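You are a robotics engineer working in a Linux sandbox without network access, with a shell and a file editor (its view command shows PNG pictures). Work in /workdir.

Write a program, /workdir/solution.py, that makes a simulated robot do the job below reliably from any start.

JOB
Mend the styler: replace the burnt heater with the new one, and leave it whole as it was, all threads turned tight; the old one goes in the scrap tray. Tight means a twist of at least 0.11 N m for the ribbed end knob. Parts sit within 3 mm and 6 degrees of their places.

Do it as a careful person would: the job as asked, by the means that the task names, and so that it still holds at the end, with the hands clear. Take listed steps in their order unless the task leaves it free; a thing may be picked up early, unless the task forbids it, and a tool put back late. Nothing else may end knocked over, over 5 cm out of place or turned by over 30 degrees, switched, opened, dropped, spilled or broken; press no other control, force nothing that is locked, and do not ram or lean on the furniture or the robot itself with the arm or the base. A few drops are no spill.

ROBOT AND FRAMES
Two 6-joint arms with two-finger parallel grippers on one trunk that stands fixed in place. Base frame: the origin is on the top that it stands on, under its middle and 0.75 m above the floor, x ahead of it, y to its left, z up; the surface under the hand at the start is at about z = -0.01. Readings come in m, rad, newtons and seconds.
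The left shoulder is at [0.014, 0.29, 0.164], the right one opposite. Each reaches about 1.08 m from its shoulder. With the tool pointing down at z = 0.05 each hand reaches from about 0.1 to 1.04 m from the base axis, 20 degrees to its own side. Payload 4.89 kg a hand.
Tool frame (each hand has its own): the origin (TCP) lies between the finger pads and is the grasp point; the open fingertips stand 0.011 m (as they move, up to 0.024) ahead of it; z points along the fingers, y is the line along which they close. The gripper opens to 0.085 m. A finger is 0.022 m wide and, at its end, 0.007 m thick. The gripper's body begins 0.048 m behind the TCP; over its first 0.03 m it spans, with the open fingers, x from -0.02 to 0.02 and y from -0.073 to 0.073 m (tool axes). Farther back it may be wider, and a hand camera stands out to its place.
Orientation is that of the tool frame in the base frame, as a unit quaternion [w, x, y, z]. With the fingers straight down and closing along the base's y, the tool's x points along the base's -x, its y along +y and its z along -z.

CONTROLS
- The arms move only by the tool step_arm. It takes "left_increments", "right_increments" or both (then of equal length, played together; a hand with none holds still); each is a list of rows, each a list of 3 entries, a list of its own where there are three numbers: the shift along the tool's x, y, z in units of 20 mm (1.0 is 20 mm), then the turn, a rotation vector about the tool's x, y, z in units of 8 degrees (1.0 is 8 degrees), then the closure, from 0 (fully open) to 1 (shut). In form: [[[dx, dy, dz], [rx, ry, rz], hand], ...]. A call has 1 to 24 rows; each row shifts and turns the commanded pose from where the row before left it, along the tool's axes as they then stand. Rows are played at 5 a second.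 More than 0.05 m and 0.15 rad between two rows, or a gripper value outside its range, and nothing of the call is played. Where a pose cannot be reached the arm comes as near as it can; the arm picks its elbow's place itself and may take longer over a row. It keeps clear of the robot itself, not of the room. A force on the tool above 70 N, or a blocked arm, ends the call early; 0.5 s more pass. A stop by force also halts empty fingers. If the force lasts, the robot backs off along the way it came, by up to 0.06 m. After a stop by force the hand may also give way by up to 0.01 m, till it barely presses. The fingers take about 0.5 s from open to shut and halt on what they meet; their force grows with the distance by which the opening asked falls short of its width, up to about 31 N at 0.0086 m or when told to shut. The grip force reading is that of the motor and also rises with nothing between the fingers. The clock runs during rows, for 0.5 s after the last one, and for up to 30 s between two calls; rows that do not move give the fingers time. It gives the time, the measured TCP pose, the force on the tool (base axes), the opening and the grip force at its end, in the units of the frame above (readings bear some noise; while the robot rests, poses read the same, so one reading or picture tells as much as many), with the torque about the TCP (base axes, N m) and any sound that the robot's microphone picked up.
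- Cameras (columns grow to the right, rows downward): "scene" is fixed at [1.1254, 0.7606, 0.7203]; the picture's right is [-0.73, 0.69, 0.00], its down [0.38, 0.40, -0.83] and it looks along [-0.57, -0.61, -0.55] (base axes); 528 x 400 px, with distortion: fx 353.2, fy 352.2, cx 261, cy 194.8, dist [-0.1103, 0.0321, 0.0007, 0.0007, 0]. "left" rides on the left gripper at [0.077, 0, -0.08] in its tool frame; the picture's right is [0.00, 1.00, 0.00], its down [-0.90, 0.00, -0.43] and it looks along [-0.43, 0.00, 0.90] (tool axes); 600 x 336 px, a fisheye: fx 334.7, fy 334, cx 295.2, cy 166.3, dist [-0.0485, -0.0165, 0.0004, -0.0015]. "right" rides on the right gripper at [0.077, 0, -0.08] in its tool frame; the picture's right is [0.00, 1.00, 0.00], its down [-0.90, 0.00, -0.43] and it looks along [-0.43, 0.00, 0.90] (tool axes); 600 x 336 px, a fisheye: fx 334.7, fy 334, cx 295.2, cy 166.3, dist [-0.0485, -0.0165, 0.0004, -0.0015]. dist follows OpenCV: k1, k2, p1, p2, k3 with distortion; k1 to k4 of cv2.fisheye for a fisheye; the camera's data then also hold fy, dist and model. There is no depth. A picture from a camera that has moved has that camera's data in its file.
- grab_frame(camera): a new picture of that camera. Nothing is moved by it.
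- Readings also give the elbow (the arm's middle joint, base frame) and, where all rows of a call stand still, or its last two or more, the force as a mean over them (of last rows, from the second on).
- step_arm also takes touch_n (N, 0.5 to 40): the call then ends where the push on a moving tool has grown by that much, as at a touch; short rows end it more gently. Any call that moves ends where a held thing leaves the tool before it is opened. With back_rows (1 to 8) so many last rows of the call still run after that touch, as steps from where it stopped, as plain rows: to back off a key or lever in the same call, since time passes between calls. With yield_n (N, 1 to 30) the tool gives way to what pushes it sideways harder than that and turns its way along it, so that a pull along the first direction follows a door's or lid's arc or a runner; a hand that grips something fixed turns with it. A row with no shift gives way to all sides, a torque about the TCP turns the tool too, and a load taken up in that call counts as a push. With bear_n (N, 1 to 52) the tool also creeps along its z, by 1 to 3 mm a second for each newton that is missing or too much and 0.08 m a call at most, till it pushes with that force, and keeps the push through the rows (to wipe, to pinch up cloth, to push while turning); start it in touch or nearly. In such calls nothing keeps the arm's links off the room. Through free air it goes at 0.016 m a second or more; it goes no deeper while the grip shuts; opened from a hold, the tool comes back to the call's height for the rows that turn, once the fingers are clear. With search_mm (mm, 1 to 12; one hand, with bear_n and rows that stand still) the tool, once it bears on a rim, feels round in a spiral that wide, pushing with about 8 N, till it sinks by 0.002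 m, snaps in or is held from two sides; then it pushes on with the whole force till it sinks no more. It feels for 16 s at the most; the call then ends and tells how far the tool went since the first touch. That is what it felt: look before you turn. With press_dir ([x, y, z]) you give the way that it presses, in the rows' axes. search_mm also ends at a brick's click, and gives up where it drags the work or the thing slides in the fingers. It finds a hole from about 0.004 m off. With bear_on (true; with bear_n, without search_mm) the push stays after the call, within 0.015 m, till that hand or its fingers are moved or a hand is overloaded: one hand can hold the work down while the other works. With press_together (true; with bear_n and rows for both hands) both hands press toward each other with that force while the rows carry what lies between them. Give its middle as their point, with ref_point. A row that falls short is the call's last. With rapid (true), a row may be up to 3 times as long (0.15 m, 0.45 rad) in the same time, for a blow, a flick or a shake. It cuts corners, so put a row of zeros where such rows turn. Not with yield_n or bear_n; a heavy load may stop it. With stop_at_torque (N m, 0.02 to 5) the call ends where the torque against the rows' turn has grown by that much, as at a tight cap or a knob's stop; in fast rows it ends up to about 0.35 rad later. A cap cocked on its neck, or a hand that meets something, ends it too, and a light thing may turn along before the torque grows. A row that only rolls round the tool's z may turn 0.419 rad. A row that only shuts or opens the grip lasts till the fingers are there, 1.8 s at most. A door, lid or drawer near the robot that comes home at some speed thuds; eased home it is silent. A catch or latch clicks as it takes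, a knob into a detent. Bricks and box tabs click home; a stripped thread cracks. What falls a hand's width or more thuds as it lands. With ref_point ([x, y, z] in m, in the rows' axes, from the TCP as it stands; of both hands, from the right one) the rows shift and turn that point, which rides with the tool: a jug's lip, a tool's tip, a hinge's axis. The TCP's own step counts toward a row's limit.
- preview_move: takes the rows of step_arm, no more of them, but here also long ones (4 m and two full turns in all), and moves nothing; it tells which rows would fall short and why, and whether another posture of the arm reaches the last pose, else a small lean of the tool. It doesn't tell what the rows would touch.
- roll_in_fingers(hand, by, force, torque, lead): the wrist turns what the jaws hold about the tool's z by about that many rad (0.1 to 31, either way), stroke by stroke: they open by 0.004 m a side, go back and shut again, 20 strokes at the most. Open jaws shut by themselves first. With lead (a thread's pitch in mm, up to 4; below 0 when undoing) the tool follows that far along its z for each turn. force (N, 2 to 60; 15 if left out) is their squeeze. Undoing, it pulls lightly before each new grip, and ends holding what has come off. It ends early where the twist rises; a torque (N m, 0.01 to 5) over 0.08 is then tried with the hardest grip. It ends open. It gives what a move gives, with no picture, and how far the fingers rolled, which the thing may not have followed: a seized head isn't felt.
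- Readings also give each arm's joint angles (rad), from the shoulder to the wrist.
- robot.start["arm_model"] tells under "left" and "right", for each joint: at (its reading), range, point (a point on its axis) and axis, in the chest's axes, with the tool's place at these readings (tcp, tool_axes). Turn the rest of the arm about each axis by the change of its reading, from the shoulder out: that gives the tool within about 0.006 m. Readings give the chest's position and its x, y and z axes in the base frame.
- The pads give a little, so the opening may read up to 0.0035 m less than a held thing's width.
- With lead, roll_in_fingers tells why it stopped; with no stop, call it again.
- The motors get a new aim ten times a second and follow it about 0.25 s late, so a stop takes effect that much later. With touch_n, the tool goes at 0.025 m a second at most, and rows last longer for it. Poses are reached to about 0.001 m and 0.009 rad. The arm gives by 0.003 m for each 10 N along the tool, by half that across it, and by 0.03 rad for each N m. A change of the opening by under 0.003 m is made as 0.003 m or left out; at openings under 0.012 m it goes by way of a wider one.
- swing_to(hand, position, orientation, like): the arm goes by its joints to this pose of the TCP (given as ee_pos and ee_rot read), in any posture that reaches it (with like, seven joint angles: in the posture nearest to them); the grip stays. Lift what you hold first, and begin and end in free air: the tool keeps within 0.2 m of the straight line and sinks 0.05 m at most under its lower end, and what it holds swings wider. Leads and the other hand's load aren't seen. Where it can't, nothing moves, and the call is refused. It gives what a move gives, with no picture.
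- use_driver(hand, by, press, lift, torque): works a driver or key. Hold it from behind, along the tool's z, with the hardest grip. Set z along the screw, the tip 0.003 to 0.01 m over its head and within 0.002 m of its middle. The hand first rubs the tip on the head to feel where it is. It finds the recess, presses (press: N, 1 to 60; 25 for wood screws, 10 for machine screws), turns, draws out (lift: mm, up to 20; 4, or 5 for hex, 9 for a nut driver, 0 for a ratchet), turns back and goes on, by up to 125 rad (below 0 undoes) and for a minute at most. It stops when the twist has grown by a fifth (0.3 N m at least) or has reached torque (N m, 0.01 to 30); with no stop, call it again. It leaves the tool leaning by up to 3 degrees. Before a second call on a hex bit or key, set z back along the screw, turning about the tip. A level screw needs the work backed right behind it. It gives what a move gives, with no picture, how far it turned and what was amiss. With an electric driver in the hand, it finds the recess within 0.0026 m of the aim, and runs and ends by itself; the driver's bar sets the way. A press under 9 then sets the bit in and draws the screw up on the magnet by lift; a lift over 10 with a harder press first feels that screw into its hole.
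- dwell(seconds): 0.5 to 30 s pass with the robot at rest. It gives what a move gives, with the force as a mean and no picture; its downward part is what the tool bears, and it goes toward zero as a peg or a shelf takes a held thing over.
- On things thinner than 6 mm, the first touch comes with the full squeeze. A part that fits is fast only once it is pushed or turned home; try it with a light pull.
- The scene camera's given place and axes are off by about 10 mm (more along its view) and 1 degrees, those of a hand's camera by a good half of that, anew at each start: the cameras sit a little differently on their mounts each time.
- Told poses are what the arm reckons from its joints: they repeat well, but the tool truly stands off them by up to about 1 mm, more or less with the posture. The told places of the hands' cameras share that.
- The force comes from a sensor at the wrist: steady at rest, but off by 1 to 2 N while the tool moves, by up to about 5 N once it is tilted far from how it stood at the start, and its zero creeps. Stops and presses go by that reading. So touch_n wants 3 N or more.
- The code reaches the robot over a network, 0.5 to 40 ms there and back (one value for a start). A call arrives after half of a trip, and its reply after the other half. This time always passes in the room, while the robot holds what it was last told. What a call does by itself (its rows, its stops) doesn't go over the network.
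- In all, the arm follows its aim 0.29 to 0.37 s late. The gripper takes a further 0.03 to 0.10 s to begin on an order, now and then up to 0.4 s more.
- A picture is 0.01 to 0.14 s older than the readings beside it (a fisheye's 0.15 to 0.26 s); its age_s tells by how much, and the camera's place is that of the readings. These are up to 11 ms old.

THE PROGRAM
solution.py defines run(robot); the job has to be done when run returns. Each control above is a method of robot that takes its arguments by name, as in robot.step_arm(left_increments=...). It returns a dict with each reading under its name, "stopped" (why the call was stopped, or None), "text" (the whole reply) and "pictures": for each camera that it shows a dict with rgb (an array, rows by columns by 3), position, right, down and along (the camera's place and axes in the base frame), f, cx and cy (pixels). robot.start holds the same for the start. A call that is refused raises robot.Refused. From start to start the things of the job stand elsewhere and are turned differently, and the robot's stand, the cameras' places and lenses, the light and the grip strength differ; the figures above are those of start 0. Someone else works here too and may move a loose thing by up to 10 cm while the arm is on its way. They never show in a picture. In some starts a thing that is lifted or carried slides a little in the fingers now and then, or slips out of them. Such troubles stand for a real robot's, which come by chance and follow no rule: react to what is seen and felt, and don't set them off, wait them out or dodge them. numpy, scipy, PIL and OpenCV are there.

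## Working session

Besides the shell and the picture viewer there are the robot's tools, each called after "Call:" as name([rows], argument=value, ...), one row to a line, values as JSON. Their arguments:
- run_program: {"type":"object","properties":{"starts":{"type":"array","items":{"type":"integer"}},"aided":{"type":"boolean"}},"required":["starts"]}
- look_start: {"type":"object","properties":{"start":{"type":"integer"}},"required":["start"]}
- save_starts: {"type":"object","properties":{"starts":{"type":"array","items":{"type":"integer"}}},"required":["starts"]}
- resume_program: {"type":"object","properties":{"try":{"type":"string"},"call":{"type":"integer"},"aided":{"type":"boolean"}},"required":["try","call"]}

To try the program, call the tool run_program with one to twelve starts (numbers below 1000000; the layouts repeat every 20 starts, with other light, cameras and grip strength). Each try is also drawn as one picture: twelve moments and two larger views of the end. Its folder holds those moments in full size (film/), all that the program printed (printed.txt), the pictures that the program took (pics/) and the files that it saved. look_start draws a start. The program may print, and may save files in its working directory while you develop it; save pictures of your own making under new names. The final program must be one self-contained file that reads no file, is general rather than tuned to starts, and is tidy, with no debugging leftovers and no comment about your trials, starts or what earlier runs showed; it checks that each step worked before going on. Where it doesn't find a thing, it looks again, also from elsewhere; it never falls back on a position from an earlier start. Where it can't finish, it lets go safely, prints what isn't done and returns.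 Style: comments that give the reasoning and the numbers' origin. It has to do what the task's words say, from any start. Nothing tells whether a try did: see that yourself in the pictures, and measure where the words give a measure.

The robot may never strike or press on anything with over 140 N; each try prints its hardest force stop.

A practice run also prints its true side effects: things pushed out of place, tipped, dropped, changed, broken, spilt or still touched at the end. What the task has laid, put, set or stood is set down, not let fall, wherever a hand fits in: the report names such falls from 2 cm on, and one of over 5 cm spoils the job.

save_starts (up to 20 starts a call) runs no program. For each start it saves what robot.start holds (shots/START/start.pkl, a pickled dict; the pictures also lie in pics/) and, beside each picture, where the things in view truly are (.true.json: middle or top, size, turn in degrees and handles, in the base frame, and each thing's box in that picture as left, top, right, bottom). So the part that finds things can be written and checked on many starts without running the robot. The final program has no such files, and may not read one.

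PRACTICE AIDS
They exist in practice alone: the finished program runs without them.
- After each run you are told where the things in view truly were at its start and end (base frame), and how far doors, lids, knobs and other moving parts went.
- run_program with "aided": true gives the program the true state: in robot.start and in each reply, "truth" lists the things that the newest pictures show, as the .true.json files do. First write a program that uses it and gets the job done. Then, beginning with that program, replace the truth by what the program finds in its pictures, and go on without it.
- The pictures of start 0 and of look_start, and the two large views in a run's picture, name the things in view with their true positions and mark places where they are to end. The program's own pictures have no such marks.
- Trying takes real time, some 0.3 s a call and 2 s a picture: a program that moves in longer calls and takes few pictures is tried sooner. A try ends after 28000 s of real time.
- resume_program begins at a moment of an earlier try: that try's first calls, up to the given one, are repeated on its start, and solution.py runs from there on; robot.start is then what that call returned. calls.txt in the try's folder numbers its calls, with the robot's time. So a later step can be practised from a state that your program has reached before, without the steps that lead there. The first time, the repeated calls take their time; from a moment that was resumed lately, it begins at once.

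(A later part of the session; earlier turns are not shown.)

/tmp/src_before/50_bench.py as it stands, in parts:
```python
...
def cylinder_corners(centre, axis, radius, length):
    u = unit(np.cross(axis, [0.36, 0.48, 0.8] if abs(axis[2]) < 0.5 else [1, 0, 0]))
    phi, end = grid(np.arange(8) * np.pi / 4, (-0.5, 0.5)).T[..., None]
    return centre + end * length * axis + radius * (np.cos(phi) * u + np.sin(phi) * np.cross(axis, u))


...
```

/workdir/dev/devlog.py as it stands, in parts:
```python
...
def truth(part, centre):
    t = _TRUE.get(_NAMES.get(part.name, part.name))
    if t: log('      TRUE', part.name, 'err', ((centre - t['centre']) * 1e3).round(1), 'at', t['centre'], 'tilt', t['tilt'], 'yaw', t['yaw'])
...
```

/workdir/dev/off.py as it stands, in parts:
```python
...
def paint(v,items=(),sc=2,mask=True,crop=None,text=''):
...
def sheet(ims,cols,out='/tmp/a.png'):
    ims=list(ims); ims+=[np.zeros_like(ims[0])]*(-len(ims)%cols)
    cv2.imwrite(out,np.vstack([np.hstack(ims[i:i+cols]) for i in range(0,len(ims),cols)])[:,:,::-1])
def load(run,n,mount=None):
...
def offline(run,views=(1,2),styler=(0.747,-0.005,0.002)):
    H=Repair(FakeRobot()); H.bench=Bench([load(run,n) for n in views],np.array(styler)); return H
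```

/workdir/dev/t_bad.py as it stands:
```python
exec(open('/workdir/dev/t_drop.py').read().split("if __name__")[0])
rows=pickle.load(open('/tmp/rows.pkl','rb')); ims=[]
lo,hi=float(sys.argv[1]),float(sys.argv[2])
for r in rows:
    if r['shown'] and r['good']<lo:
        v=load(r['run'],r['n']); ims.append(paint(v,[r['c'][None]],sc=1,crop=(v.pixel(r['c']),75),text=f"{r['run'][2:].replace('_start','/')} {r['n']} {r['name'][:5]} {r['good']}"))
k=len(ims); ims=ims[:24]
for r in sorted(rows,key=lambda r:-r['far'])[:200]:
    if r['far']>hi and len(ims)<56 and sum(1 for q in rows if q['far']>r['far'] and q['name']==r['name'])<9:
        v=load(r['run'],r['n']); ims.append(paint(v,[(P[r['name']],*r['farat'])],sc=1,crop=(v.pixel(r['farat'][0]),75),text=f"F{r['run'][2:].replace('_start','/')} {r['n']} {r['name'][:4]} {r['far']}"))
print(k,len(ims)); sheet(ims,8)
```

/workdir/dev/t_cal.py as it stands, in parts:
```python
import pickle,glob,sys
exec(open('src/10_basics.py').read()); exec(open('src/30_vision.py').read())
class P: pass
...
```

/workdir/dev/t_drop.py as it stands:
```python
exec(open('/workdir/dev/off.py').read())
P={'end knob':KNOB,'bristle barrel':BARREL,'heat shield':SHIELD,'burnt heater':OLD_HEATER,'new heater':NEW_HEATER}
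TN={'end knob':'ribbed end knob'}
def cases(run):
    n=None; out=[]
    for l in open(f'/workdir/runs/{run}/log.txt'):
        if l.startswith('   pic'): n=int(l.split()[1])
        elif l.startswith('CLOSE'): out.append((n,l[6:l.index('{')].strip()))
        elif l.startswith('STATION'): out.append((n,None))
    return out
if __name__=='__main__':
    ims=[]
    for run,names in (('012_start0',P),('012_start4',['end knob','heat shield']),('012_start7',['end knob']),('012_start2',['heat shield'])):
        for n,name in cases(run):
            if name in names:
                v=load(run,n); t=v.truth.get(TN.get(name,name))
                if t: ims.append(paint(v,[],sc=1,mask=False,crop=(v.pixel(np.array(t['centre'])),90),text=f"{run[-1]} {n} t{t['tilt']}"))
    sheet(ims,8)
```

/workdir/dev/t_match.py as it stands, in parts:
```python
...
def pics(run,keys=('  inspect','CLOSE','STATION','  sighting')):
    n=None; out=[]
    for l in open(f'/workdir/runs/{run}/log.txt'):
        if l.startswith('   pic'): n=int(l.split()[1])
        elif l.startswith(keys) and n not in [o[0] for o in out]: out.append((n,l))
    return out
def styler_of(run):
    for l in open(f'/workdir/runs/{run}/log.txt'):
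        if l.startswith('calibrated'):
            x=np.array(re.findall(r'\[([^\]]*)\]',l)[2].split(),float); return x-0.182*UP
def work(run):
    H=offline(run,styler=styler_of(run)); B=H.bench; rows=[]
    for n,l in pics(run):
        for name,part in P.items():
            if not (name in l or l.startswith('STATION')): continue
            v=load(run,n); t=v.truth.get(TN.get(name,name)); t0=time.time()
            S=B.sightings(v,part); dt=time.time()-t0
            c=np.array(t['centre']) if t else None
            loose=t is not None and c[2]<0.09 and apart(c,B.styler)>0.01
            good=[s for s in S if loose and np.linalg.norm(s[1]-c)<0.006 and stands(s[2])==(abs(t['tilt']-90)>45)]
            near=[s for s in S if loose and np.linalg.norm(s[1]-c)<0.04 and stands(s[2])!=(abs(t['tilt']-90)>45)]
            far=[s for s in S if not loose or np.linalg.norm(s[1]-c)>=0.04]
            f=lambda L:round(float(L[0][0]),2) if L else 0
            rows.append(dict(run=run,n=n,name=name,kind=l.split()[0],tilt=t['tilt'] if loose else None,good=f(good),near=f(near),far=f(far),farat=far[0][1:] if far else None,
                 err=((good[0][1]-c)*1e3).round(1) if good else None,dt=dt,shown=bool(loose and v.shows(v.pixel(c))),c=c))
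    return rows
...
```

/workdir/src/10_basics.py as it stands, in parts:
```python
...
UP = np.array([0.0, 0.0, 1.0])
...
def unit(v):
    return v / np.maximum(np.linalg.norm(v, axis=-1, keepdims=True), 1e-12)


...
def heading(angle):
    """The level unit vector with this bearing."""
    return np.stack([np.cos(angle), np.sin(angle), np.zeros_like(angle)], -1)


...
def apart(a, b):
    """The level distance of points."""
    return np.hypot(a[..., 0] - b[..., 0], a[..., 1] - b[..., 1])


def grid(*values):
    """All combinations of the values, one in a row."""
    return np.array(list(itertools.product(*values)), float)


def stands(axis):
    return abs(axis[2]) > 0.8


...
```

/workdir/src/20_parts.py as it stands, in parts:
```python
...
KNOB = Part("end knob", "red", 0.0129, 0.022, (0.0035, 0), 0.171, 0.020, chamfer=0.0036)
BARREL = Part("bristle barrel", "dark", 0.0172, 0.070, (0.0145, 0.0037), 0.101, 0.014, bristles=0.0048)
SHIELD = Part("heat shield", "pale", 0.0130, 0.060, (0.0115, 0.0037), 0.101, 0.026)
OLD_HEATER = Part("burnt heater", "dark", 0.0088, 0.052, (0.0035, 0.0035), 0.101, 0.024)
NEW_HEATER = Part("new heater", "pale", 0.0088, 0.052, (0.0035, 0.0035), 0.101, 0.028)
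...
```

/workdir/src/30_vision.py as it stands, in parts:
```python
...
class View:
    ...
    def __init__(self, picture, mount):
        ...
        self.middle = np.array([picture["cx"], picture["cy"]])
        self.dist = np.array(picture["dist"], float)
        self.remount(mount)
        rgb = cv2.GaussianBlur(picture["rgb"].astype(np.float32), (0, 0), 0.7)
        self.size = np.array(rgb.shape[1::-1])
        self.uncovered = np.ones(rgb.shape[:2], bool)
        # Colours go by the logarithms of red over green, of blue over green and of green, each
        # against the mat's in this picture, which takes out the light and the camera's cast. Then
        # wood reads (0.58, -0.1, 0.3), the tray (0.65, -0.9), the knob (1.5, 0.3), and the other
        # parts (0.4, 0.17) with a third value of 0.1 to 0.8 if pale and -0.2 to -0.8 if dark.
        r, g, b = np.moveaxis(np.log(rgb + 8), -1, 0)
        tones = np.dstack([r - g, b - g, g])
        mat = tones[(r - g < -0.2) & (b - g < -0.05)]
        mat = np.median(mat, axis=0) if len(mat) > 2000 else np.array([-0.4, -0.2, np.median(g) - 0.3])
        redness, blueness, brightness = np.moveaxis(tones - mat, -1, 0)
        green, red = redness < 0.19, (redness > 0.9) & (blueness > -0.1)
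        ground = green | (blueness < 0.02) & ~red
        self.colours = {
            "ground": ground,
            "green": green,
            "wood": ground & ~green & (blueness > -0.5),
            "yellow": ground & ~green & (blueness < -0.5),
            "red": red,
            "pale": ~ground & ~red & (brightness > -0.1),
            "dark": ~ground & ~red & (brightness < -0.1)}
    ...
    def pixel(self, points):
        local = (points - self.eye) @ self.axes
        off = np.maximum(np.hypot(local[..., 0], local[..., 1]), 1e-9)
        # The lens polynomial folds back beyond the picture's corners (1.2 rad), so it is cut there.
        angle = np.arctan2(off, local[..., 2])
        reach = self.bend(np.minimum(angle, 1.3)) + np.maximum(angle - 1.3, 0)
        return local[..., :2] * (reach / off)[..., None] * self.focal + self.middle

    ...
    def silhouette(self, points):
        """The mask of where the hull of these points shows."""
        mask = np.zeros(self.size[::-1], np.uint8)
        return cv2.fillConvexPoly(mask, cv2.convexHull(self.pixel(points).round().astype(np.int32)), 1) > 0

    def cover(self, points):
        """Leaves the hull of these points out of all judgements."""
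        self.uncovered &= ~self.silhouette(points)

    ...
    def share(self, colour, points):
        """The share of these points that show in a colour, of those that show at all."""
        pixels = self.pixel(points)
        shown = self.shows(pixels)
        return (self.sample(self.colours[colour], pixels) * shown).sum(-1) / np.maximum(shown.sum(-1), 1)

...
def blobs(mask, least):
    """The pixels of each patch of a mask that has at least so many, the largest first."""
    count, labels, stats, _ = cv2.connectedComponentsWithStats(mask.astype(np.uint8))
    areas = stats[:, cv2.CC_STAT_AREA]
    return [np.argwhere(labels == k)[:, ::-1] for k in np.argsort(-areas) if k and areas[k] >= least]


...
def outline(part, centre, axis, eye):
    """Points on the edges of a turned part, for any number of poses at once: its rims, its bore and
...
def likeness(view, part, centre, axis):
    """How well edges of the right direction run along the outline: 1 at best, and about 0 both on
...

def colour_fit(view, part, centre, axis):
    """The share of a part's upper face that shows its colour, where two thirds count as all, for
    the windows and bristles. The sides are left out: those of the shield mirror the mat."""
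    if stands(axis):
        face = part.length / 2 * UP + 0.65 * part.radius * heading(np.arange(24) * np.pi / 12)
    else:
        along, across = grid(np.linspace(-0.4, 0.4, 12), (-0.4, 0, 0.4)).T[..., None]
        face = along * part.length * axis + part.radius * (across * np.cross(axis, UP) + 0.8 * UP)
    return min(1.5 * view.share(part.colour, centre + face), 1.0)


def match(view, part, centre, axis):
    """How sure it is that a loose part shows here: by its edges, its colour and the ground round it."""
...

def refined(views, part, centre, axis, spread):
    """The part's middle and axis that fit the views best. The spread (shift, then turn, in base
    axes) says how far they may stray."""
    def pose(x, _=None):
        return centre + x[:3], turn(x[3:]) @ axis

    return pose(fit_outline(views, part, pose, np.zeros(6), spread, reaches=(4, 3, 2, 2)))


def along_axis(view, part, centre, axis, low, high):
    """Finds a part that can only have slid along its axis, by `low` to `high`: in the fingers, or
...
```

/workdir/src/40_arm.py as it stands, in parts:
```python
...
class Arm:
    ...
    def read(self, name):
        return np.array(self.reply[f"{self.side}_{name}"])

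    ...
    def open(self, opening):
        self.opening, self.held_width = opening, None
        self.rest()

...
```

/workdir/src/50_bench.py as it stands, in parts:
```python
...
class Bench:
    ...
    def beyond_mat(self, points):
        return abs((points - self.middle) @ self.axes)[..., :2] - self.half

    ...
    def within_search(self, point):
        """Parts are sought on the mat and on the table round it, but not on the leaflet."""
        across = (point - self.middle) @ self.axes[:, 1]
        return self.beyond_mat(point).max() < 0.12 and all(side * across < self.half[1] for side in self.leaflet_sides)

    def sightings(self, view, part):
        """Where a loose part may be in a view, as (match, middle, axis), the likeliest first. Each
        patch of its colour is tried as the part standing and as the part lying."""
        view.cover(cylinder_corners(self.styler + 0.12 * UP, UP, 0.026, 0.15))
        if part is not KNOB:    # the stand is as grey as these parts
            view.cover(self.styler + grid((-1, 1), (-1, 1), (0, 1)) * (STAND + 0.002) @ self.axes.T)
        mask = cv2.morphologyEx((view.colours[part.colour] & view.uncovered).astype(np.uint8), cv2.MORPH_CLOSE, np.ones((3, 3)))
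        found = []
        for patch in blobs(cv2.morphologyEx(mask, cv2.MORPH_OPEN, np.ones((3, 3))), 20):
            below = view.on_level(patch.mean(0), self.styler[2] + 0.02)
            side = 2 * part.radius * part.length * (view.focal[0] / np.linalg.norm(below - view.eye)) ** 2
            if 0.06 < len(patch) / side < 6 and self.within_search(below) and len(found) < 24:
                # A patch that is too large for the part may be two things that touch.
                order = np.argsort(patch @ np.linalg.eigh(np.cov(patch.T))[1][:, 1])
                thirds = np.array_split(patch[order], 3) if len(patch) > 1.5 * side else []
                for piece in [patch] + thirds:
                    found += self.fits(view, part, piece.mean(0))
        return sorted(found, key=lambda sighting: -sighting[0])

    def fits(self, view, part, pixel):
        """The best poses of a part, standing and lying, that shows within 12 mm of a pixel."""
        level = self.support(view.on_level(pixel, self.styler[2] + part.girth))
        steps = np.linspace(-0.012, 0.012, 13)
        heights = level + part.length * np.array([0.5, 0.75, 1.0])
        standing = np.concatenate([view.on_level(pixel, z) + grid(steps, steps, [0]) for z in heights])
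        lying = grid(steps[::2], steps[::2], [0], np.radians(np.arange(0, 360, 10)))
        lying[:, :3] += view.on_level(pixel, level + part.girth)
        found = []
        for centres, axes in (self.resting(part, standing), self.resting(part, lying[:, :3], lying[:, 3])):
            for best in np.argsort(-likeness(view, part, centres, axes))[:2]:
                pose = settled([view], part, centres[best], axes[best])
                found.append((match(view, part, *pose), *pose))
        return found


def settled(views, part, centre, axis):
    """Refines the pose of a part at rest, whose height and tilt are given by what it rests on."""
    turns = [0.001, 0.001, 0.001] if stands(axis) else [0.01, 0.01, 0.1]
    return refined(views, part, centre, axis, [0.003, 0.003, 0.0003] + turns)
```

View /tmp/a.png

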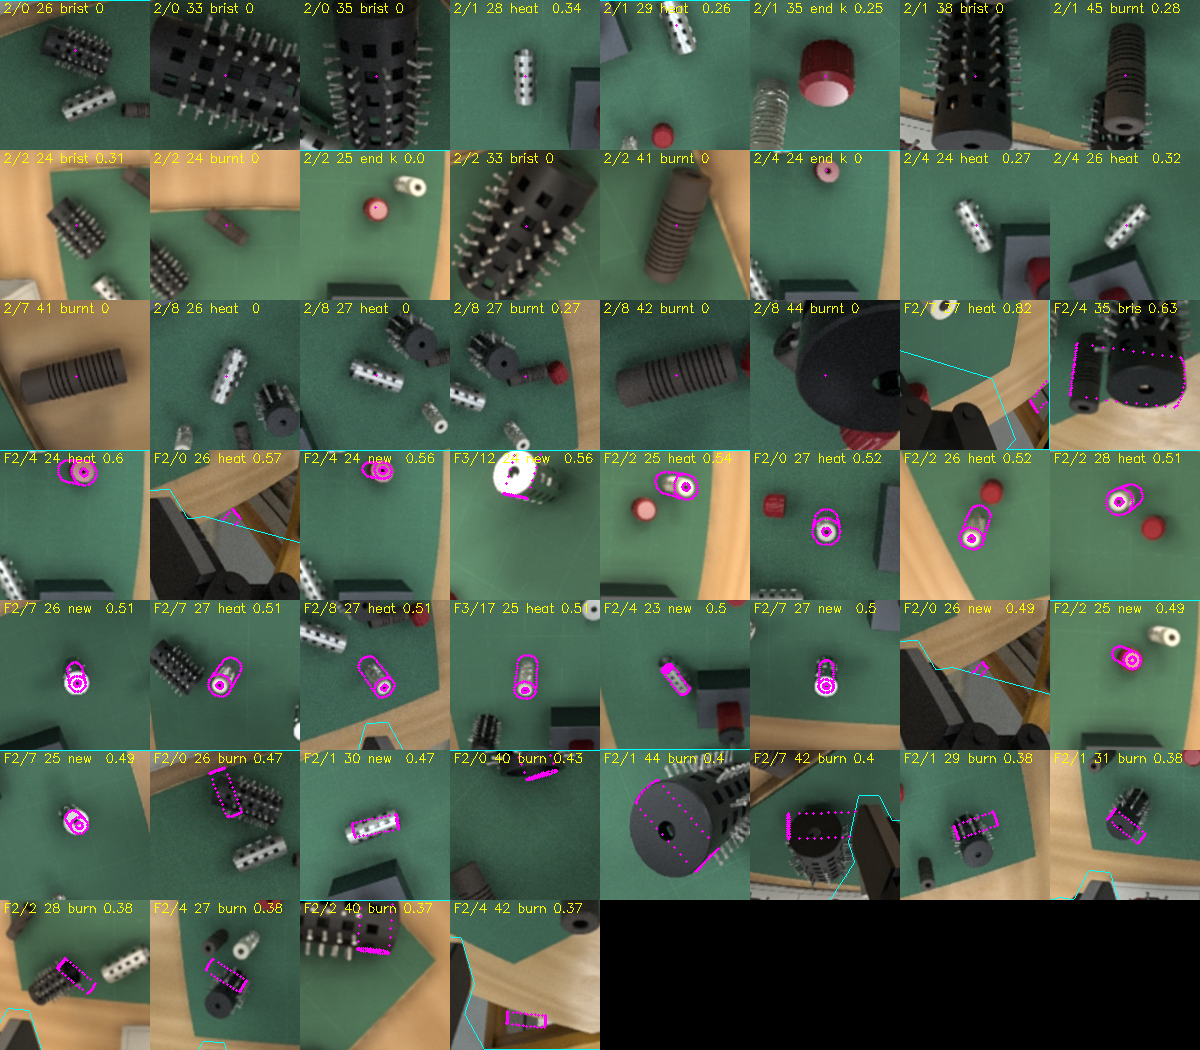

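```bash
cd /workdir; python3 - <<'E'
p='src/30_vision.py'; s=open(p).read()
s=s.replace("(redness > 0.9) & (blueness > -0.1)","(redness > 0.62) & (blueness > 0.02)")
s=s.replace("wood reads (0.58, -0.1, 0.3), the tray (0.65, -0.9), the knob (1.5, 0.3), and the other\n        # parts (0.4, 0.17) with a third value of 0.1 to 0.8 if pale and -0.2 to -0.8 if dark.",
"wood reads (0.58, -0.1), the tray (0.65, -0.9), the knob (1.5, 0.3) or in glare (0.7, 0.2),\n        # and the other parts (0.4, 0.17), with a third value of 0.1 and up if pale, -0.2 and down if dark.")
s=s.replace("ground = green | (blueness < 0.02) & ~red","ground = green | (blueness < 0.02)")
s=s.replace("face = part.length / 2 * UP + 0.65 * part.radius * heading(np.arange(24) * np.pi / 12)",
"phi, radius = grid(np.arange(18) * np.pi / 9, (0.55, 0.82)).T\n        face = part.length / 2 * UP + part.radius * radius[:, None] * heading(phi)")
s=s.replace('''def colour_fit(''','''def filling(view, part, centre, axis):
    """How much of the outline, drawn a tenth too small, lies on the part's colour. This is less
    sharp than the edges are, so it leads a coarse search to the right place."""
    return view.share(part.colour, 0.9 * outline(part, centre, axis, view.eye)[0] + 0.1 * centre[..., None, :])


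def colour_fit(''')
s=s.replace('''def refined(views, part, centre, axis, spread):''','''def refined(views, part, centre, axis, spread, reach=4):''')
s=s.replace("reaches=(4, 3, 2, 2)))","reaches=(reach, 4, 3, 2, 2)))")
open(p,'w').write(s)
p='src/50_bench.py'; s=open(p).read()
s=s.replace('''            for best in np.argsort(-likeness(view, part, centres, axes))[:2]:
                pose = settled([view], part, centres[best], axes[best])
''','''            for best in np.argsort(-likeness(view, part, centres, axes) - filling(view, part, centres, axes))[:3]:
                pose = settled([view], part, centres[best], axes[best])
''')
s=s.replace("[0.003, 0.003, 0.0003] + turns)","[0.003, 0.003, 0.0003] + turns, reach=7)")
s=s.replace('''        mask = cv2.morphologyEx((view''','''        for other, pose in self.loose.items():
            if other is not part:
                view.cover(cylinder_corners(*pose, other.girth + 0.002, other.length + 0.004))
        mask = cv2.morphologyEx((view''')
open(p,'w').write(s)
p='dev/t_match.py'; s=open(p).read()
s=s.replace("            S=B.sightings","""            B.loose={}
            for o,op in P.items():
                q=v.truth.get(TN.get(o,o))
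                if q and q['centre'][2]<0.05 and abs(q['tilt']-90)>45: B.loose[op]=(np.array(q['centre']),UP)
            S=B.sightings""")
open(p,'w').write(s)
E
export OMP_NUM_THREADS=1 OPENBLAS_NUM_THREADS=1; time python3 dev/t_match.py '012_start*' '013_start*';python3 dev/t_bad.py 0.35 0.3
```

```text
end knob        stand inspect  24 good [0.66 0.69 0.74] near [0.48 0.57 0.64] wrong 0 maxerr [2.7 3.1 0.8]
end knob        stand STATION  16 good [0.73 0.76 0.83] near [0.56 0.59 0.6 ] wrong 0 maxerr [4.  3.7 0.8]
end knob        lie   inspect  12 good [0.49 0.5  0.62] near [0.46 0.49 0.56] wrong 0 maxerr [1.7 2.7 0.6]
end knob        lie   STATION  14 good [0.47 0.52 0.61] near [0.64 0.68 0.73] wrong 10 maxerr [4.3 3.6 0.6]
   far [0. 0. 0. 0.] time [0.5 1. ]
bristle barrel  stand inspect  40 good [0.32 0.44 0.51] near [0.26 0.35 0.51] wrong 0 maxerr [1.9 1.7 0.8]
bristle barrel  stand STATION  15 good [0.42 0.47 0.52] near [0.27 0.36 0.37] wrong 0 maxerr [4.3 1.9 0.8]
bristle barrel  lie   inspect  18 good [0.31 0.4  0.54] near [0.11 0.16 0.23] wrong 0 maxerr [2.3 1.6 0.7]
bristle barrel  lie   STATION  15 good [0.34 0.36 0.47] near [0.11 0.2  0.26] wrong 0 maxerr [2.7 4.5 0.8]
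   far [0.04 0.17 0.21 0.32] time [0.7 2.1]
heat shield     stand inspect  17 good [0.   0.   0.62] near [0.21 0.27 0.29] wrong 0 maxerr [1.6 1.4 0.7]
heat shield     stand STATION  6 good [0.65 0.67 0.7 ] near [0.24 0.29 0.3 ] wrong 0 maxerr [3.1 1.7 0.7]
heat shield     lie   inspect  18 good [0.   0.48 0.55] near [0.01 0.14 0.19] wrong 0 maxerr [1.5 2.7 0.8]
heat shield     lie   STATION  25 good [0.   0.26 0.39] near [0.1  0.26 0.3 ] wrong 2 maxerr [4.1 5.8 0.8]
   far [0.   0.26 0.49 0.82] time [0.6 2.7]
burnt heater    stand inspect  8 good [0.   0.46 0.78] near [0.36 0.52 0.55] wrong 1 maxerr [1.2 1.  0.5]
burnt heater    stand STATION  8 good [0.57 0.62 0.68] near [0.23 0.33 0.33] wrong 0 maxerr [2.4 1.4 0.3]
burnt heater    lie   inspect  15 good [0.   0.   0.44] near [0.   0.28 0.33] wrong 2 maxerr [1.6 0.5 0.6]
burnt heater    lie   STATION  16 good [0. 0. 0.] near [0.   0.24 0.37] wrong 0 maxerr [2.5 2.5 0.4]
   far [0.13 0.27 0.4  0.55] time [1.2 2.2]
new heater      stand inspect  30 good [0.   0.   0.88] near [0.22 0.28 0.3 ] wrong 0 maxerr [1.2 1.6 0.9]
new heater      stand STATION  44 good [0.   0.17 0.78] near [0.3  0.44 0.75] wrong 1 maxerr [4.8 2.5 0.9]
new heater      lie   inspect  2 good [0.69 0.69 0.7 ] near [0.18 0.2  0.2 ] wrong 0 maxerr [0.4 0.8 0.4]
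new heater      lie   STATION  2 good [0.56 0.56 0.56] near [0.22 0.23 0.23] wrong 0 maxerr [1.2 1.5 0.4]
   far [0.03 0.38 0.48 0.54] time [0.7 2.9]
47 44
real	2m51.194s
user	5m15.537s
sys	0m16.339s
```

View /tmp/a.png

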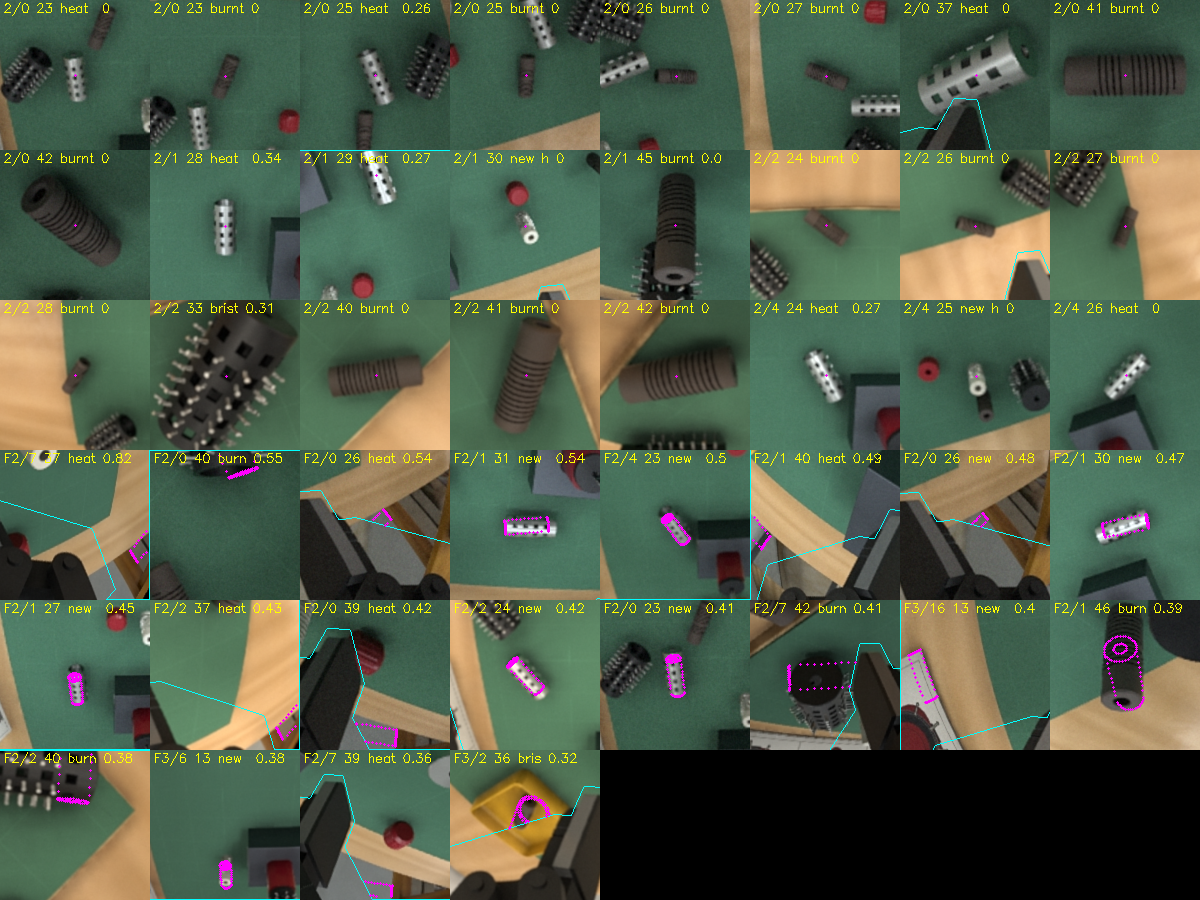

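```bash
cd /workdir; cat > /tmp/d.py <<'E'
exec(open('/workdir/dev/t_match.py').read().split("if __name__=='__main__':\n    runs")[0])
rows=pickle.load(open('/tmp/rows.pkl','rb'))
k=0
for r in rows:
    if r['shown'] and r['good']==0 and (r['kind']=='inspect' or r['n'] in (41,27,40)):
        k+=1
        if k>12: break
        H=offline(r['run'],styler=styler_of(r['run'])); B=H.bench; v=load(r['run'],r['n']); part=P[r['name']]
        S=B.sightings(v,part)
        print(r['run'],r['n'],r['name'],r['c'],[(round(s[0],2),((s[1]-r['c'])*1e3).round(0)) for s in S[:2]],[(t['name'],t['centre']) for t in v.truth.values() if 'centre' in t and np.linalg.norm(np.array(t['centre'])-r['c'])<0.03])
E
python3 /tmp/d.py
```

```text
012_start0 27 burnt heater [ 0.531 -0.073  0.011] [(np.float64(0.22), array([  45., -107.,   -0.])), (np.float64(0.22), array([  45., -107.,   -0.]))] [('burnt heater', [0.531, -0.073, 0.011])]
012_start0 41 burnt heater [ 0.531 -0.073  0.011] [(np.float64(0.18), array([  66., -101.,   17.])), (np.float64(0.17), array([  66., -102.,   17.]))] [('burnt heater', [0.531, -0.073, 0.011])]
012_start2 27 burnt heater [ 0.458 -0.094  0.011] [(np.float64(0.18), array([ 72., -67.,  18.])), (np.float64(0.18), array([ 72., -67.,  18.]))] [('burnt heater', [0.458, -0.094, 0.011])]
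012_start2 40 burnt heater [ 0.458 -0.094  0.011] [(np.float64(0.38), array([  29., -106.,    1.])), (np.float64(0.38), array([  29., -106.,    1.]))] [('burnt heater', [0.458, -0.094, 0.011])]
012_start2 41 burnt heater [ 0.458 -0.094  0.011] [(np.float64(0.13), array([ 71., -70.,   1.])), (np.float64(0.11), array([ 23., -92.,  18.]))] [('burnt heater', [0.458, -0.094, 0.011])]
012_start7 27 burnt heater [ 0.402 -0.016 -0.001] [(np.float64(0.17), array([ 99., -55.,  12.])), (np.float64(0.13), array([ 99., -54.,  13.]))] [('burnt heater', [0.402, -0.016, -0.001])]
012_start7 41 burnt heater [ 0.402 -0.016 -0.001] [(np.float64(0.13), array([ 95., -46.,  13.])), (np.float64(0.12), array([ 95., -65.,  30.]))] [('burnt heater', [0.402, -0.016, -0.001])]
012_start8 27 new heater [0.547 0.007 0.028] [(np.float64(0.18), array([394., 212., -29.])), (np.float64(0.16), array([392., 213., -29.]))] [('new heater', [0.547, 0.007, 0.028])]
013_start13 31 heat shield [ 0.578 -0.069  0.032] [(np.float64(0.12), array([-133.,  294.,  -29.])), (np.float64(0.11), array([-21., 225., -12.]))] [('heat shield', [0.578, -0.069, 0.032])]
013_start15 13 new heater [ 0.793 -0.078  0.028] [(np.float64(0.21), array([145., 302., -29.])), (np.float64(0.21), array([145., 302., -29.]))] [('new heater', [0.793, -0.078, 0.028])]
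013_start15 24 new heater [ 0.793 -0.078  0.028] [(np.float64(0.24), array([144., 302., -29.])), (np.float64(0.22), array([144., 301., -29.]))] [('new heater', [0.793, -0.078, 0.028])]
013_start15 29 heat shield [ 0.578 -0.069  0.032] [(np.float64(0.1), array([ 80., 312., -29.])), (np.float64(0.1), array([-130.,  225.,  -12.]))] [('heat shield', [0.578, -0.069, 0.032])]
```

```bash
cd /workdir; python3 - <<'E'
p='src/50_bench.py'; s=open(p).read()
s=s.replace('''        for patch in blobs(cv2.morphologyEx(mask, cv2.MORPH_OPEN, np.ones((3, 3))), 20):
''','''        patches = blobs(cv2.morphologyEx(mask, cv2.MORPH_OPEN, np.ones((3, 3))), 20)
        for patch in sorted(patches, key=lambda patch: np.linalg.norm(patch.mean(0) - view.middle)):
''')
s=s.replace("len(found) < 24","len(found) < 60")
s=s.replace("self.beyond_mat(point).max() < 0.12","self.beyond_mat(point).max() < 0.1")
open(p,'w').write(s)
E
export OMP_NUM_THREADS=1 OPENBLAS_NUM_THREADS=1; time python3 dev/t_match.py '012_start*' '013_start*';python3 dev/t_bad.py 0.35 0.3
```

```text
end knob        stand inspect  24 good [0.66 0.69 0.74] near [0.48 0.57 0.64] wrong 0 maxerr [2.7 3.1 0.8]
end knob        stand STATION  16 good [0.73 0.76 0.83] near [0.56 0.59 0.6 ] wrong 0 maxerr [4.  3.7 0.8]
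end knob        lie   inspect  12 good [0.49 0.5  0.62] near [0.46 0.49 0.56] wrong 0 maxerr [1.7 2.7 0.6]
end knob        lie   STATION  14 good [0.47 0.52 0.61] near [0.64 0.68 0.73] wrong 10 maxerr [4.3 3.6 0.6]
   far [0. 0. 0. 0.] time [0.6 0.6]
bristle barrel  stand inspect  40 good [0.32 0.44 0.51] near [0.26 0.35 0.51] wrong 0 maxerr [1.9 1.7 0.8]
bristle barrel  stand STATION  15 good [0.42 0.47 0.52] near [0.27 0.36 0.37] wrong 0 maxerr [4.3 1.9 0.8]
bristle barrel  lie   inspect  18 good [0.31 0.4  0.54] near [0.11 0.16 0.23] wrong 0 maxerr [2.3 1.6 0.7]
bristle barrel  lie   STATION  15 good [0.34 0.36 0.47] near [0.11 0.2  0.26] wrong 0 maxerr [2.7 4.5 0.8]
   far [0.   0.17 0.19 0.32] time [0.6 2. ]
heat shield     stand inspect  17 good [0.6  0.61 0.66] near [0.23 0.27 0.29] wrong 0 maxerr [1.6 1.4 0.9]
heat shield     stand STATION  6 good [0.65 0.67 0.7 ] near [0.24 0.29 0.3 ] wrong 0 maxerr [3.1 1.7 0.7]
heat shield     lie   inspect  18 good [0.   0.48 0.55] near [0.01 0.14 0.19] wrong 0 maxerr [1.5 2.7 0.8]
heat shield     lie   STATION  25 good [0.   0.26 0.39] near [0.1  0.26 0.3 ] wrong 2 maxerr [4.1 5.8 0.8]
   far [0.   0.22 0.42 0.82] time [0.6 4.2]
burnt heater    stand inspect  8 good [0.   0.46 0.78] near [0.36 0.52 0.55] wrong 1 maxerr [1.2 1.  0.5]
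burnt heater    stand STATION  8 good [0.57 0.62 0.68] near [0.23 0.33 0.33] wrong 0 maxerr [2.4 1.4 0.3]
burnt heater    lie   inspect  15 good [0.43 0.44 0.53] near [0.   0.28 0.33] wrong 0 maxerr [1.6 0.5 0.7]
burnt heater    lie   STATION  16 good [0.26 0.4  0.56] near [0.22 0.36 0.37] wrong 0 maxerr [3.3 2.5 0.6]
   far [0.12 0.26 0.4  0.55] time [1.1 3.4]
new heater      stand inspect  30 good [0.83 0.87 0.9 ] near [0.24 0.28 0.3 ] wrong 0 maxerr [1.2 1.6 0.9]
new heater      stand STATION  44 good [0.   0.68 0.78] near [0.32 0.45 0.75] wrong 1 maxerr [4.8 2.5 0.9]
new heater      lie   inspect  2 good [0.69 0.69 0.7 ] near [0.18 0.2  0.2 ] wrong 0 maxerr [0.4 0.8 0.4]
new heater      lie   STATION  2 good [0.56 0.56 0.56] near [0.22 0.23 0.23] wrong 0 maxerr [1.2 1.5 0.4]
   far [0.   0.35 0.46 0.54] time [0.5 1.8]
15 33
real	2m44.723s
user	5m5.028s
sys	0m16.556s
```

```bash
cd /workdir; cat > /tmp/d.py <<'E'
exec(open('/workdir/dev/t_match.py').read().split("if __name__=='__main__':\n    runs")[0])
rows=pickle.load(open('/tmp/rows.pkl','rb')); ims=[]
for r in rows:
    if r['name']=='end knob' and r['shown'] and r['run'][:3]=='012' and r['kind']=='CLOSE':
        H=offline(r['run'],styler=styler_of(r['run'])); B=H.bench; v=load(r['run'],r['n']); part=KNOB
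        S=B.sightings(v,part); out=[]
        it=[]
        for st in (True,False):
            s=[s for s in S if stands(s[2])==st][0]
            for sg in ((1,-1) if st else (1,)):
                pose=settled([v],part,s[1],s[2]*sg)
                m=v.silhouette(outline(part,*pose,v.eye)[0]); red=v.colours['red']&v.silhouette(cylinder_corners(pose[0],UP,0.025,0.04))
                out.append((round(float(match(v,part,*pose)),2),round(float((m&red).sum()/(m|red).sum()),3)))
            it.append((part,*pose))
        print(r['run'][-1],r['n'],r['tilt'],out)
        ims.append(paint(v,[it[abs(r['tilt']-90)<45]],sc=2,mask=False,crop=(v.pixel(r['c']),50),text=f"{r['run'][-1]} {r['n']} {r['tilt']}"))
sheet(ims,6)
E
python3 /tmp/d.py
```

```text
0 28 90 [(0.49, 0.844), (0.38, 0.83), (0.49, 0.957)]
0 29 90 [(0.46, 0.856), (0.37, 0.837), (0.48, 0.877)]
0 30 90 [(0.4, 0.802), (0.29, 0.8), (0.6, 0.938)]
0 31 90 [(0.47, 0.799), (0.31, 0.764), (0.69, 0.862)]
1 32 0 [(0.75, 0.911), (0.66, 0.88), (0.47, 0.847)]
1 33 0 [(0.76, 0.917), (0.65, 0.877), (0.5, 0.869)]
1 34 0 [(0.67, 0.934), (0.56, 0.839), (0.51, 0.846)]
1 35 0 [(0.75, 0.825), (0.65, 0.793), (0.6, 0.774)]
2 29 0 [(0.82, 0.87), (0.65, 0.842), (0.46, 0.806)]
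2 30 0 [(0.78, 0.911), (0.66, 0.869), (0.48, 0.854)]
2 31 0 [(0.82, 0.864), (0.65, 0.825), (0.49, 0.81)]
4 28 180 [(0.66, 0.927), (0.87, 0.896), (0.48, 0.845)]
4 29 180 [(0.69, 0.931), (0.86, 0.909), (0.51, 0.882)]
4 30 180 [(0.7, 0.939), (0.87, 0.935), (0.59, 0.894)]
4 31 180 [(0.73, 0.925), (0.87, 0.907), (0.61, 0.873)]
7 28 89 [(0.56, 0.85), (0.47, 0.848), (0.68, 0.891)]
7 29 89 [(0.47, 0.854), (0.41, 0.826), (0.57, 0.897)]
7 30 89 [(0.44, 0.845), (0.37, 0.882), (0.8, 0.951)]
7 31 89 [(0.38, 0.801), (0.33, 0.831), (0.64, 0.925)]
8 29 90 [(0.48, 0.86), (0.45, 0.86), (0.63, 0.906)]
8 30 90 [(0.46, 0.813), (0.34, 0.789), (0.54, 0.88)]
8 31 90 [(0.44, 0.881), (0.48, 0.907), (0.75, 0.943)]
8 32 90 [(0.32, 0.784), (0.2, 0.806), (0.59, 0.873)]
```

View /tmp/a.png

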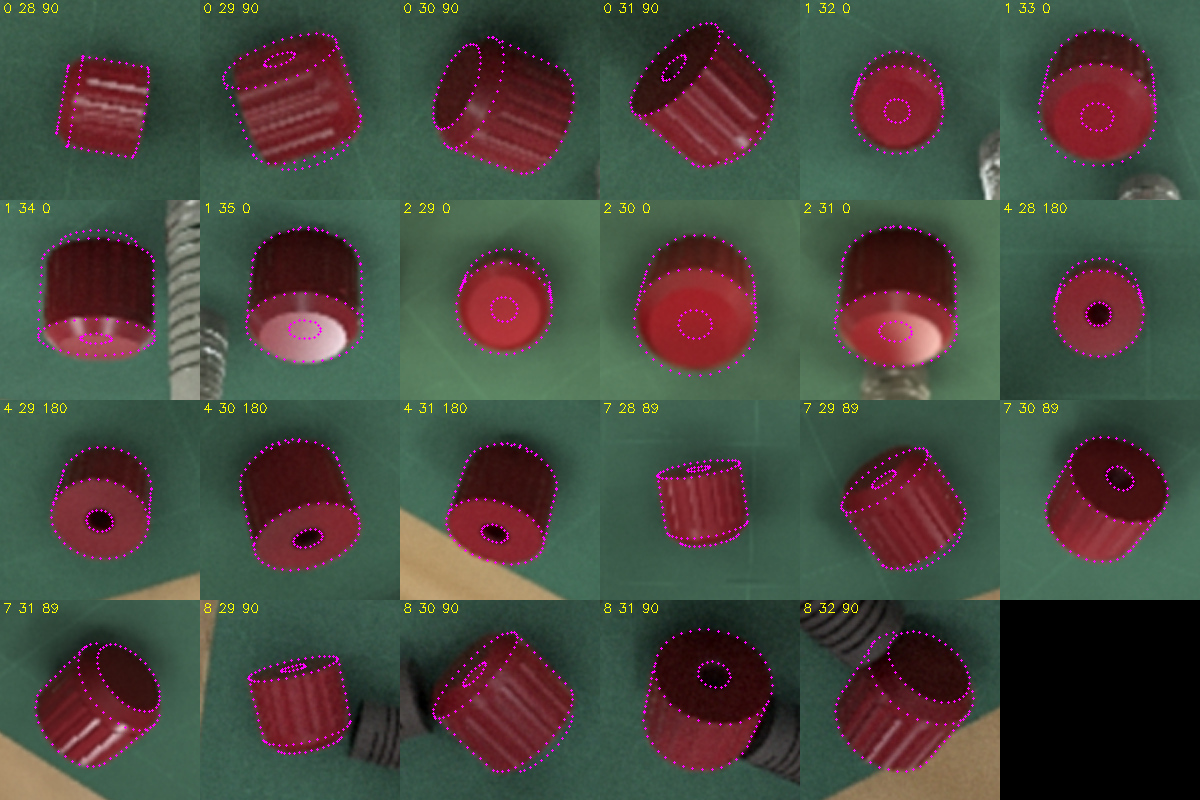

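```bash
cd /workdir; cat > /tmp/d.py <<'E'
exec(open('/workdir/dev/t_match.py').read().split("if __name__=='__main__':\n    runs")[0])
rows=pickle.load(open('/tmp/rows.pkl','rb')); ims=[]
for r in rows:
    if r['name'] in ('heat shield','bristle barrel') and r['shown'] and r['run'][:3]=='012' and r['kind']=='CLOSE':
        H=offline(r['run'],styler=styler_of(r['run'])); B=H.bench; v=load(r['run'],r['n']); part=P[r['name']]
        if abs(r['tilt']-90)>45: c,a=r['c'],UP
        else:
            ang=np.radians(np.arange(0,180,2.)); k=np.argmax(likeness(v,part,r['c'],heading(ang))+filling(v,part,r['c']+0*heading(ang),heading(ang))); c,a=r['c'],heading(ang[k])
        cs=float(unit(v.eye-c)@a)
        if cs<0: a=-a; cs=-cs
        if cs<0.35 or (a[2]>0.5 and r['run'][-1] in '14'): continue
        ps=[settled([v],part,c,a*sg) for sg in (1,-1)]; sc=[float(likeness(v,part,*p)) for p in ps]
        ims.append(paint(v,[],sc=1,mask=False,crop=(v.pixel(r['c']),100),text=f"{r['run'][-1]} {r['n']} c{cs:.2f} top{sc[0]:.2f} ft{sc[1]:.2f}"))
sheet(ims,6)
E
python3 /tmp/d.py
```

```text
(no output)
```

View /tmp/a.png

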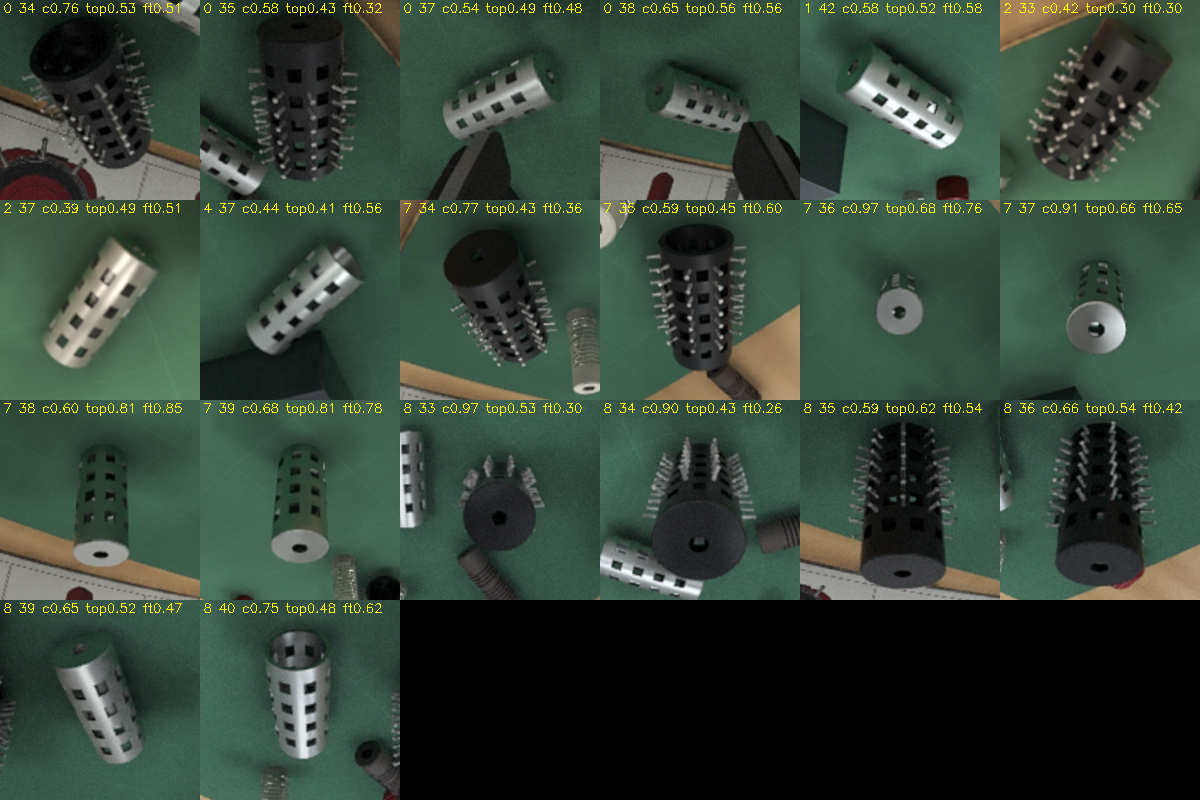

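```bash
cd /workdir; cat > /tmp/d.py <<'E'
exec(open('/workdir/dev/t_match.py').read().split("if __name__=='__main__':\n    runs")[0])
order=[KNOB,BARREL,SHIELD,OLD_HEATER]
def w2(run):
    S=styler_of(run); out=[]
    for n,l in pics(run,('  on rod',)):
        v=load(run,n); name=[k for k in P if k in l][0]; part=P[name]; t=v.truth.get(TN.get(name,name))
        present=t is not None and apart(np.array(t['centre']),S)<0.005
        def sc(p):
            c,a,s=along_axis(v,p,S+(p.seat+p.length/2)*UP,UP,-0.004,0.03); return float(s),float(colour_fit(v,p,c,a))
        out.append(('rod',name,present,sc(part)))
        if present and part is not KNOB:
            up={BARREL:KNOB,SHIELD:BARREL,OLD_HEATER:SHIELD,NEW_HEATER:SHIELD}[part]; out.append(('rod',up.name,False,sc(up)))
    for n,l in pics(run,('  pick',)):
        v=load(run,n); name=[k for k in P if k in l][0]; part=P[name]; t=v.truth.get(TN.get(name,name))
        c,a=[np.array(x.split(),float) for x in re.findall(r'\[([^\]]*)\]',l)]
        if t is None or apart(np.array(t['centre']),c)>0.01: continue
        c=np.array(t['centre'])
        for d in (0,0.004,0.01,0.02):
            p=settled([v],part,c+d*heading(np.random.rand()*6.3),a); ok=apart(p[0],c)<0.003
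            out.append(('pick',name+(' S' if stands(a) else ' L'),bool(ok),(float(likeness(v,part,*p)),float(colour_fit(v,part,*p)))))
    for n,l in pics(run,('   in hand',)):
        name=[k for k in P if k in l][0]; out.append(('hand',name,True,(float(l.split(name)[1].split()[0]),1)))
    return out
runs=[os.path.basename(d) for d in sorted(glob.glob('/workdir/runs/013_start*'))]
R=sum(mp.Pool(2).map(w2,runs,1),[])
for key in sorted({r[:3] for r in R}):
    X=np.array([r[3] for r in R if r[:3]==key]); print(key,len(X),'like',np.percentile(X[:,0],[0,10,50,100]).round(2),'prod',np.percentile(X.prod(1),[0,10,50,100]).round(2))
E
python3 /tmp/d.py
```

```text
('hand', 'bristle barrel', True) 32 like [0.18 0.22 0.48 0.59] prod [0.18 0.22 0.48 0.59]
('hand', 'burnt heater', True) 12 like [0.69 0.69 0.71 0.77] prod [0.69 0.69 0.71 0.77]
('hand', 'end knob', True) 32 like [0.58 0.6  0.65 0.7 ] prod [0.58 0.6  0.65 0.7 ]
('hand', 'heat shield', True) 36 like [0.41 0.44 0.72 0.84] prod [0.41 0.44 0.72 0.84]
('hand', 'new heater', True) 24 like [0.33 0.37 0.55 0.71] prod [0.33 0.37 0.55 0.71]
('pick', 'bristle barrel L', False) 11 like [-0.01  0.02  0.05  0.14] prod [-0.01  0.01  0.05  0.14]
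('pick', 'bristle barrel L', True) 9 like [0.24 0.25 0.36 0.37] prod [0.24 0.25 0.36 0.37]
('pick', 'bristle barrel S', False) 22 like [-0.04 -0.02  0.05  0.17] prod [-0.02 -0.01  0.04  0.17]
('pick', 'bristle barrel S', True) 22 like [0.08 0.54 0.58 0.64] prod [0.08 0.54 0.58 0.64]
('pick', 'end knob S', False) 20 like [-0.09 -0.06 -0.    0.39] prod [-0.05 -0.02 -0.    0.39]
('pick', 'end knob S', True) 20 like [0.38 0.73 0.75 0.79] prod [0.38 0.73 0.75 0.79]
('pick', 'heat shield S', False) 24 like [-0.1  -0.08  0.02  0.2 ] prod [-0.01 -0.01  0.01  0.13]
('pick', 'heat shield S', True) 24 like [0.67 0.68 0.7  0.76] prod [0.67 0.68 0.7  0.76]
('pick', 'new heater L', False) 2 like [-0.11 -0.07  0.08  0.27] prod [0.   0.03 0.14 0.27]
('pick', 'new heater L', True) 2 like [0.76 0.76 0.76 0.76] prod [0.76 0.76 0.76 0.76]
('pick', 'new heater S', False) 31 like [-0.2  -0.13  0.06  0.42] prod [-0.13 -0.06  0.    0.42]
('pick', 'new heater S', True) 17 like [0.81 0.84 0.88 0.91] prod [0.81 0.84 0.88 0.91]
('rod', 'bristle barrel', False) 25 like [0.22 0.22 0.26 0.33] prod [0.   0.   0.   0.03]
('rod', 'bristle barrel', np.True_) 22 like [0.38 0.41 0.46 0.51] prod [0.38 0.41 0.46 0.51]
('rod', 'burnt heater', np.True_) 12 like [0.37 0.38 0.44 0.61] prod [0.37 0.38 0.44 0.61]
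('rod', 'end knob', False) 23 like [0.07 0.08 0.12 0.13] prod [0. 0. 0. 0.]
('rod', 'end knob', np.True_) 22 like [0.63 0.65 0.69 0.81] prod [0.63 0.65 0.69 0.81]
('rod', 'heat shield', False) 25 like [0.08 0.11 0.13 0.17] prod [0.   0.   0.01 0.09]
('rod', 'heat shield', np.True_) 24 like [0.48 0.54 0.6  0.64] prod [0.48 0.54 0.6  0.64]
('rod', 'new heater', np.True_) 12 like [0.67 0.67 0.73 0.8 ] prod [0.67 0.67 0.73 0.8 ]
```

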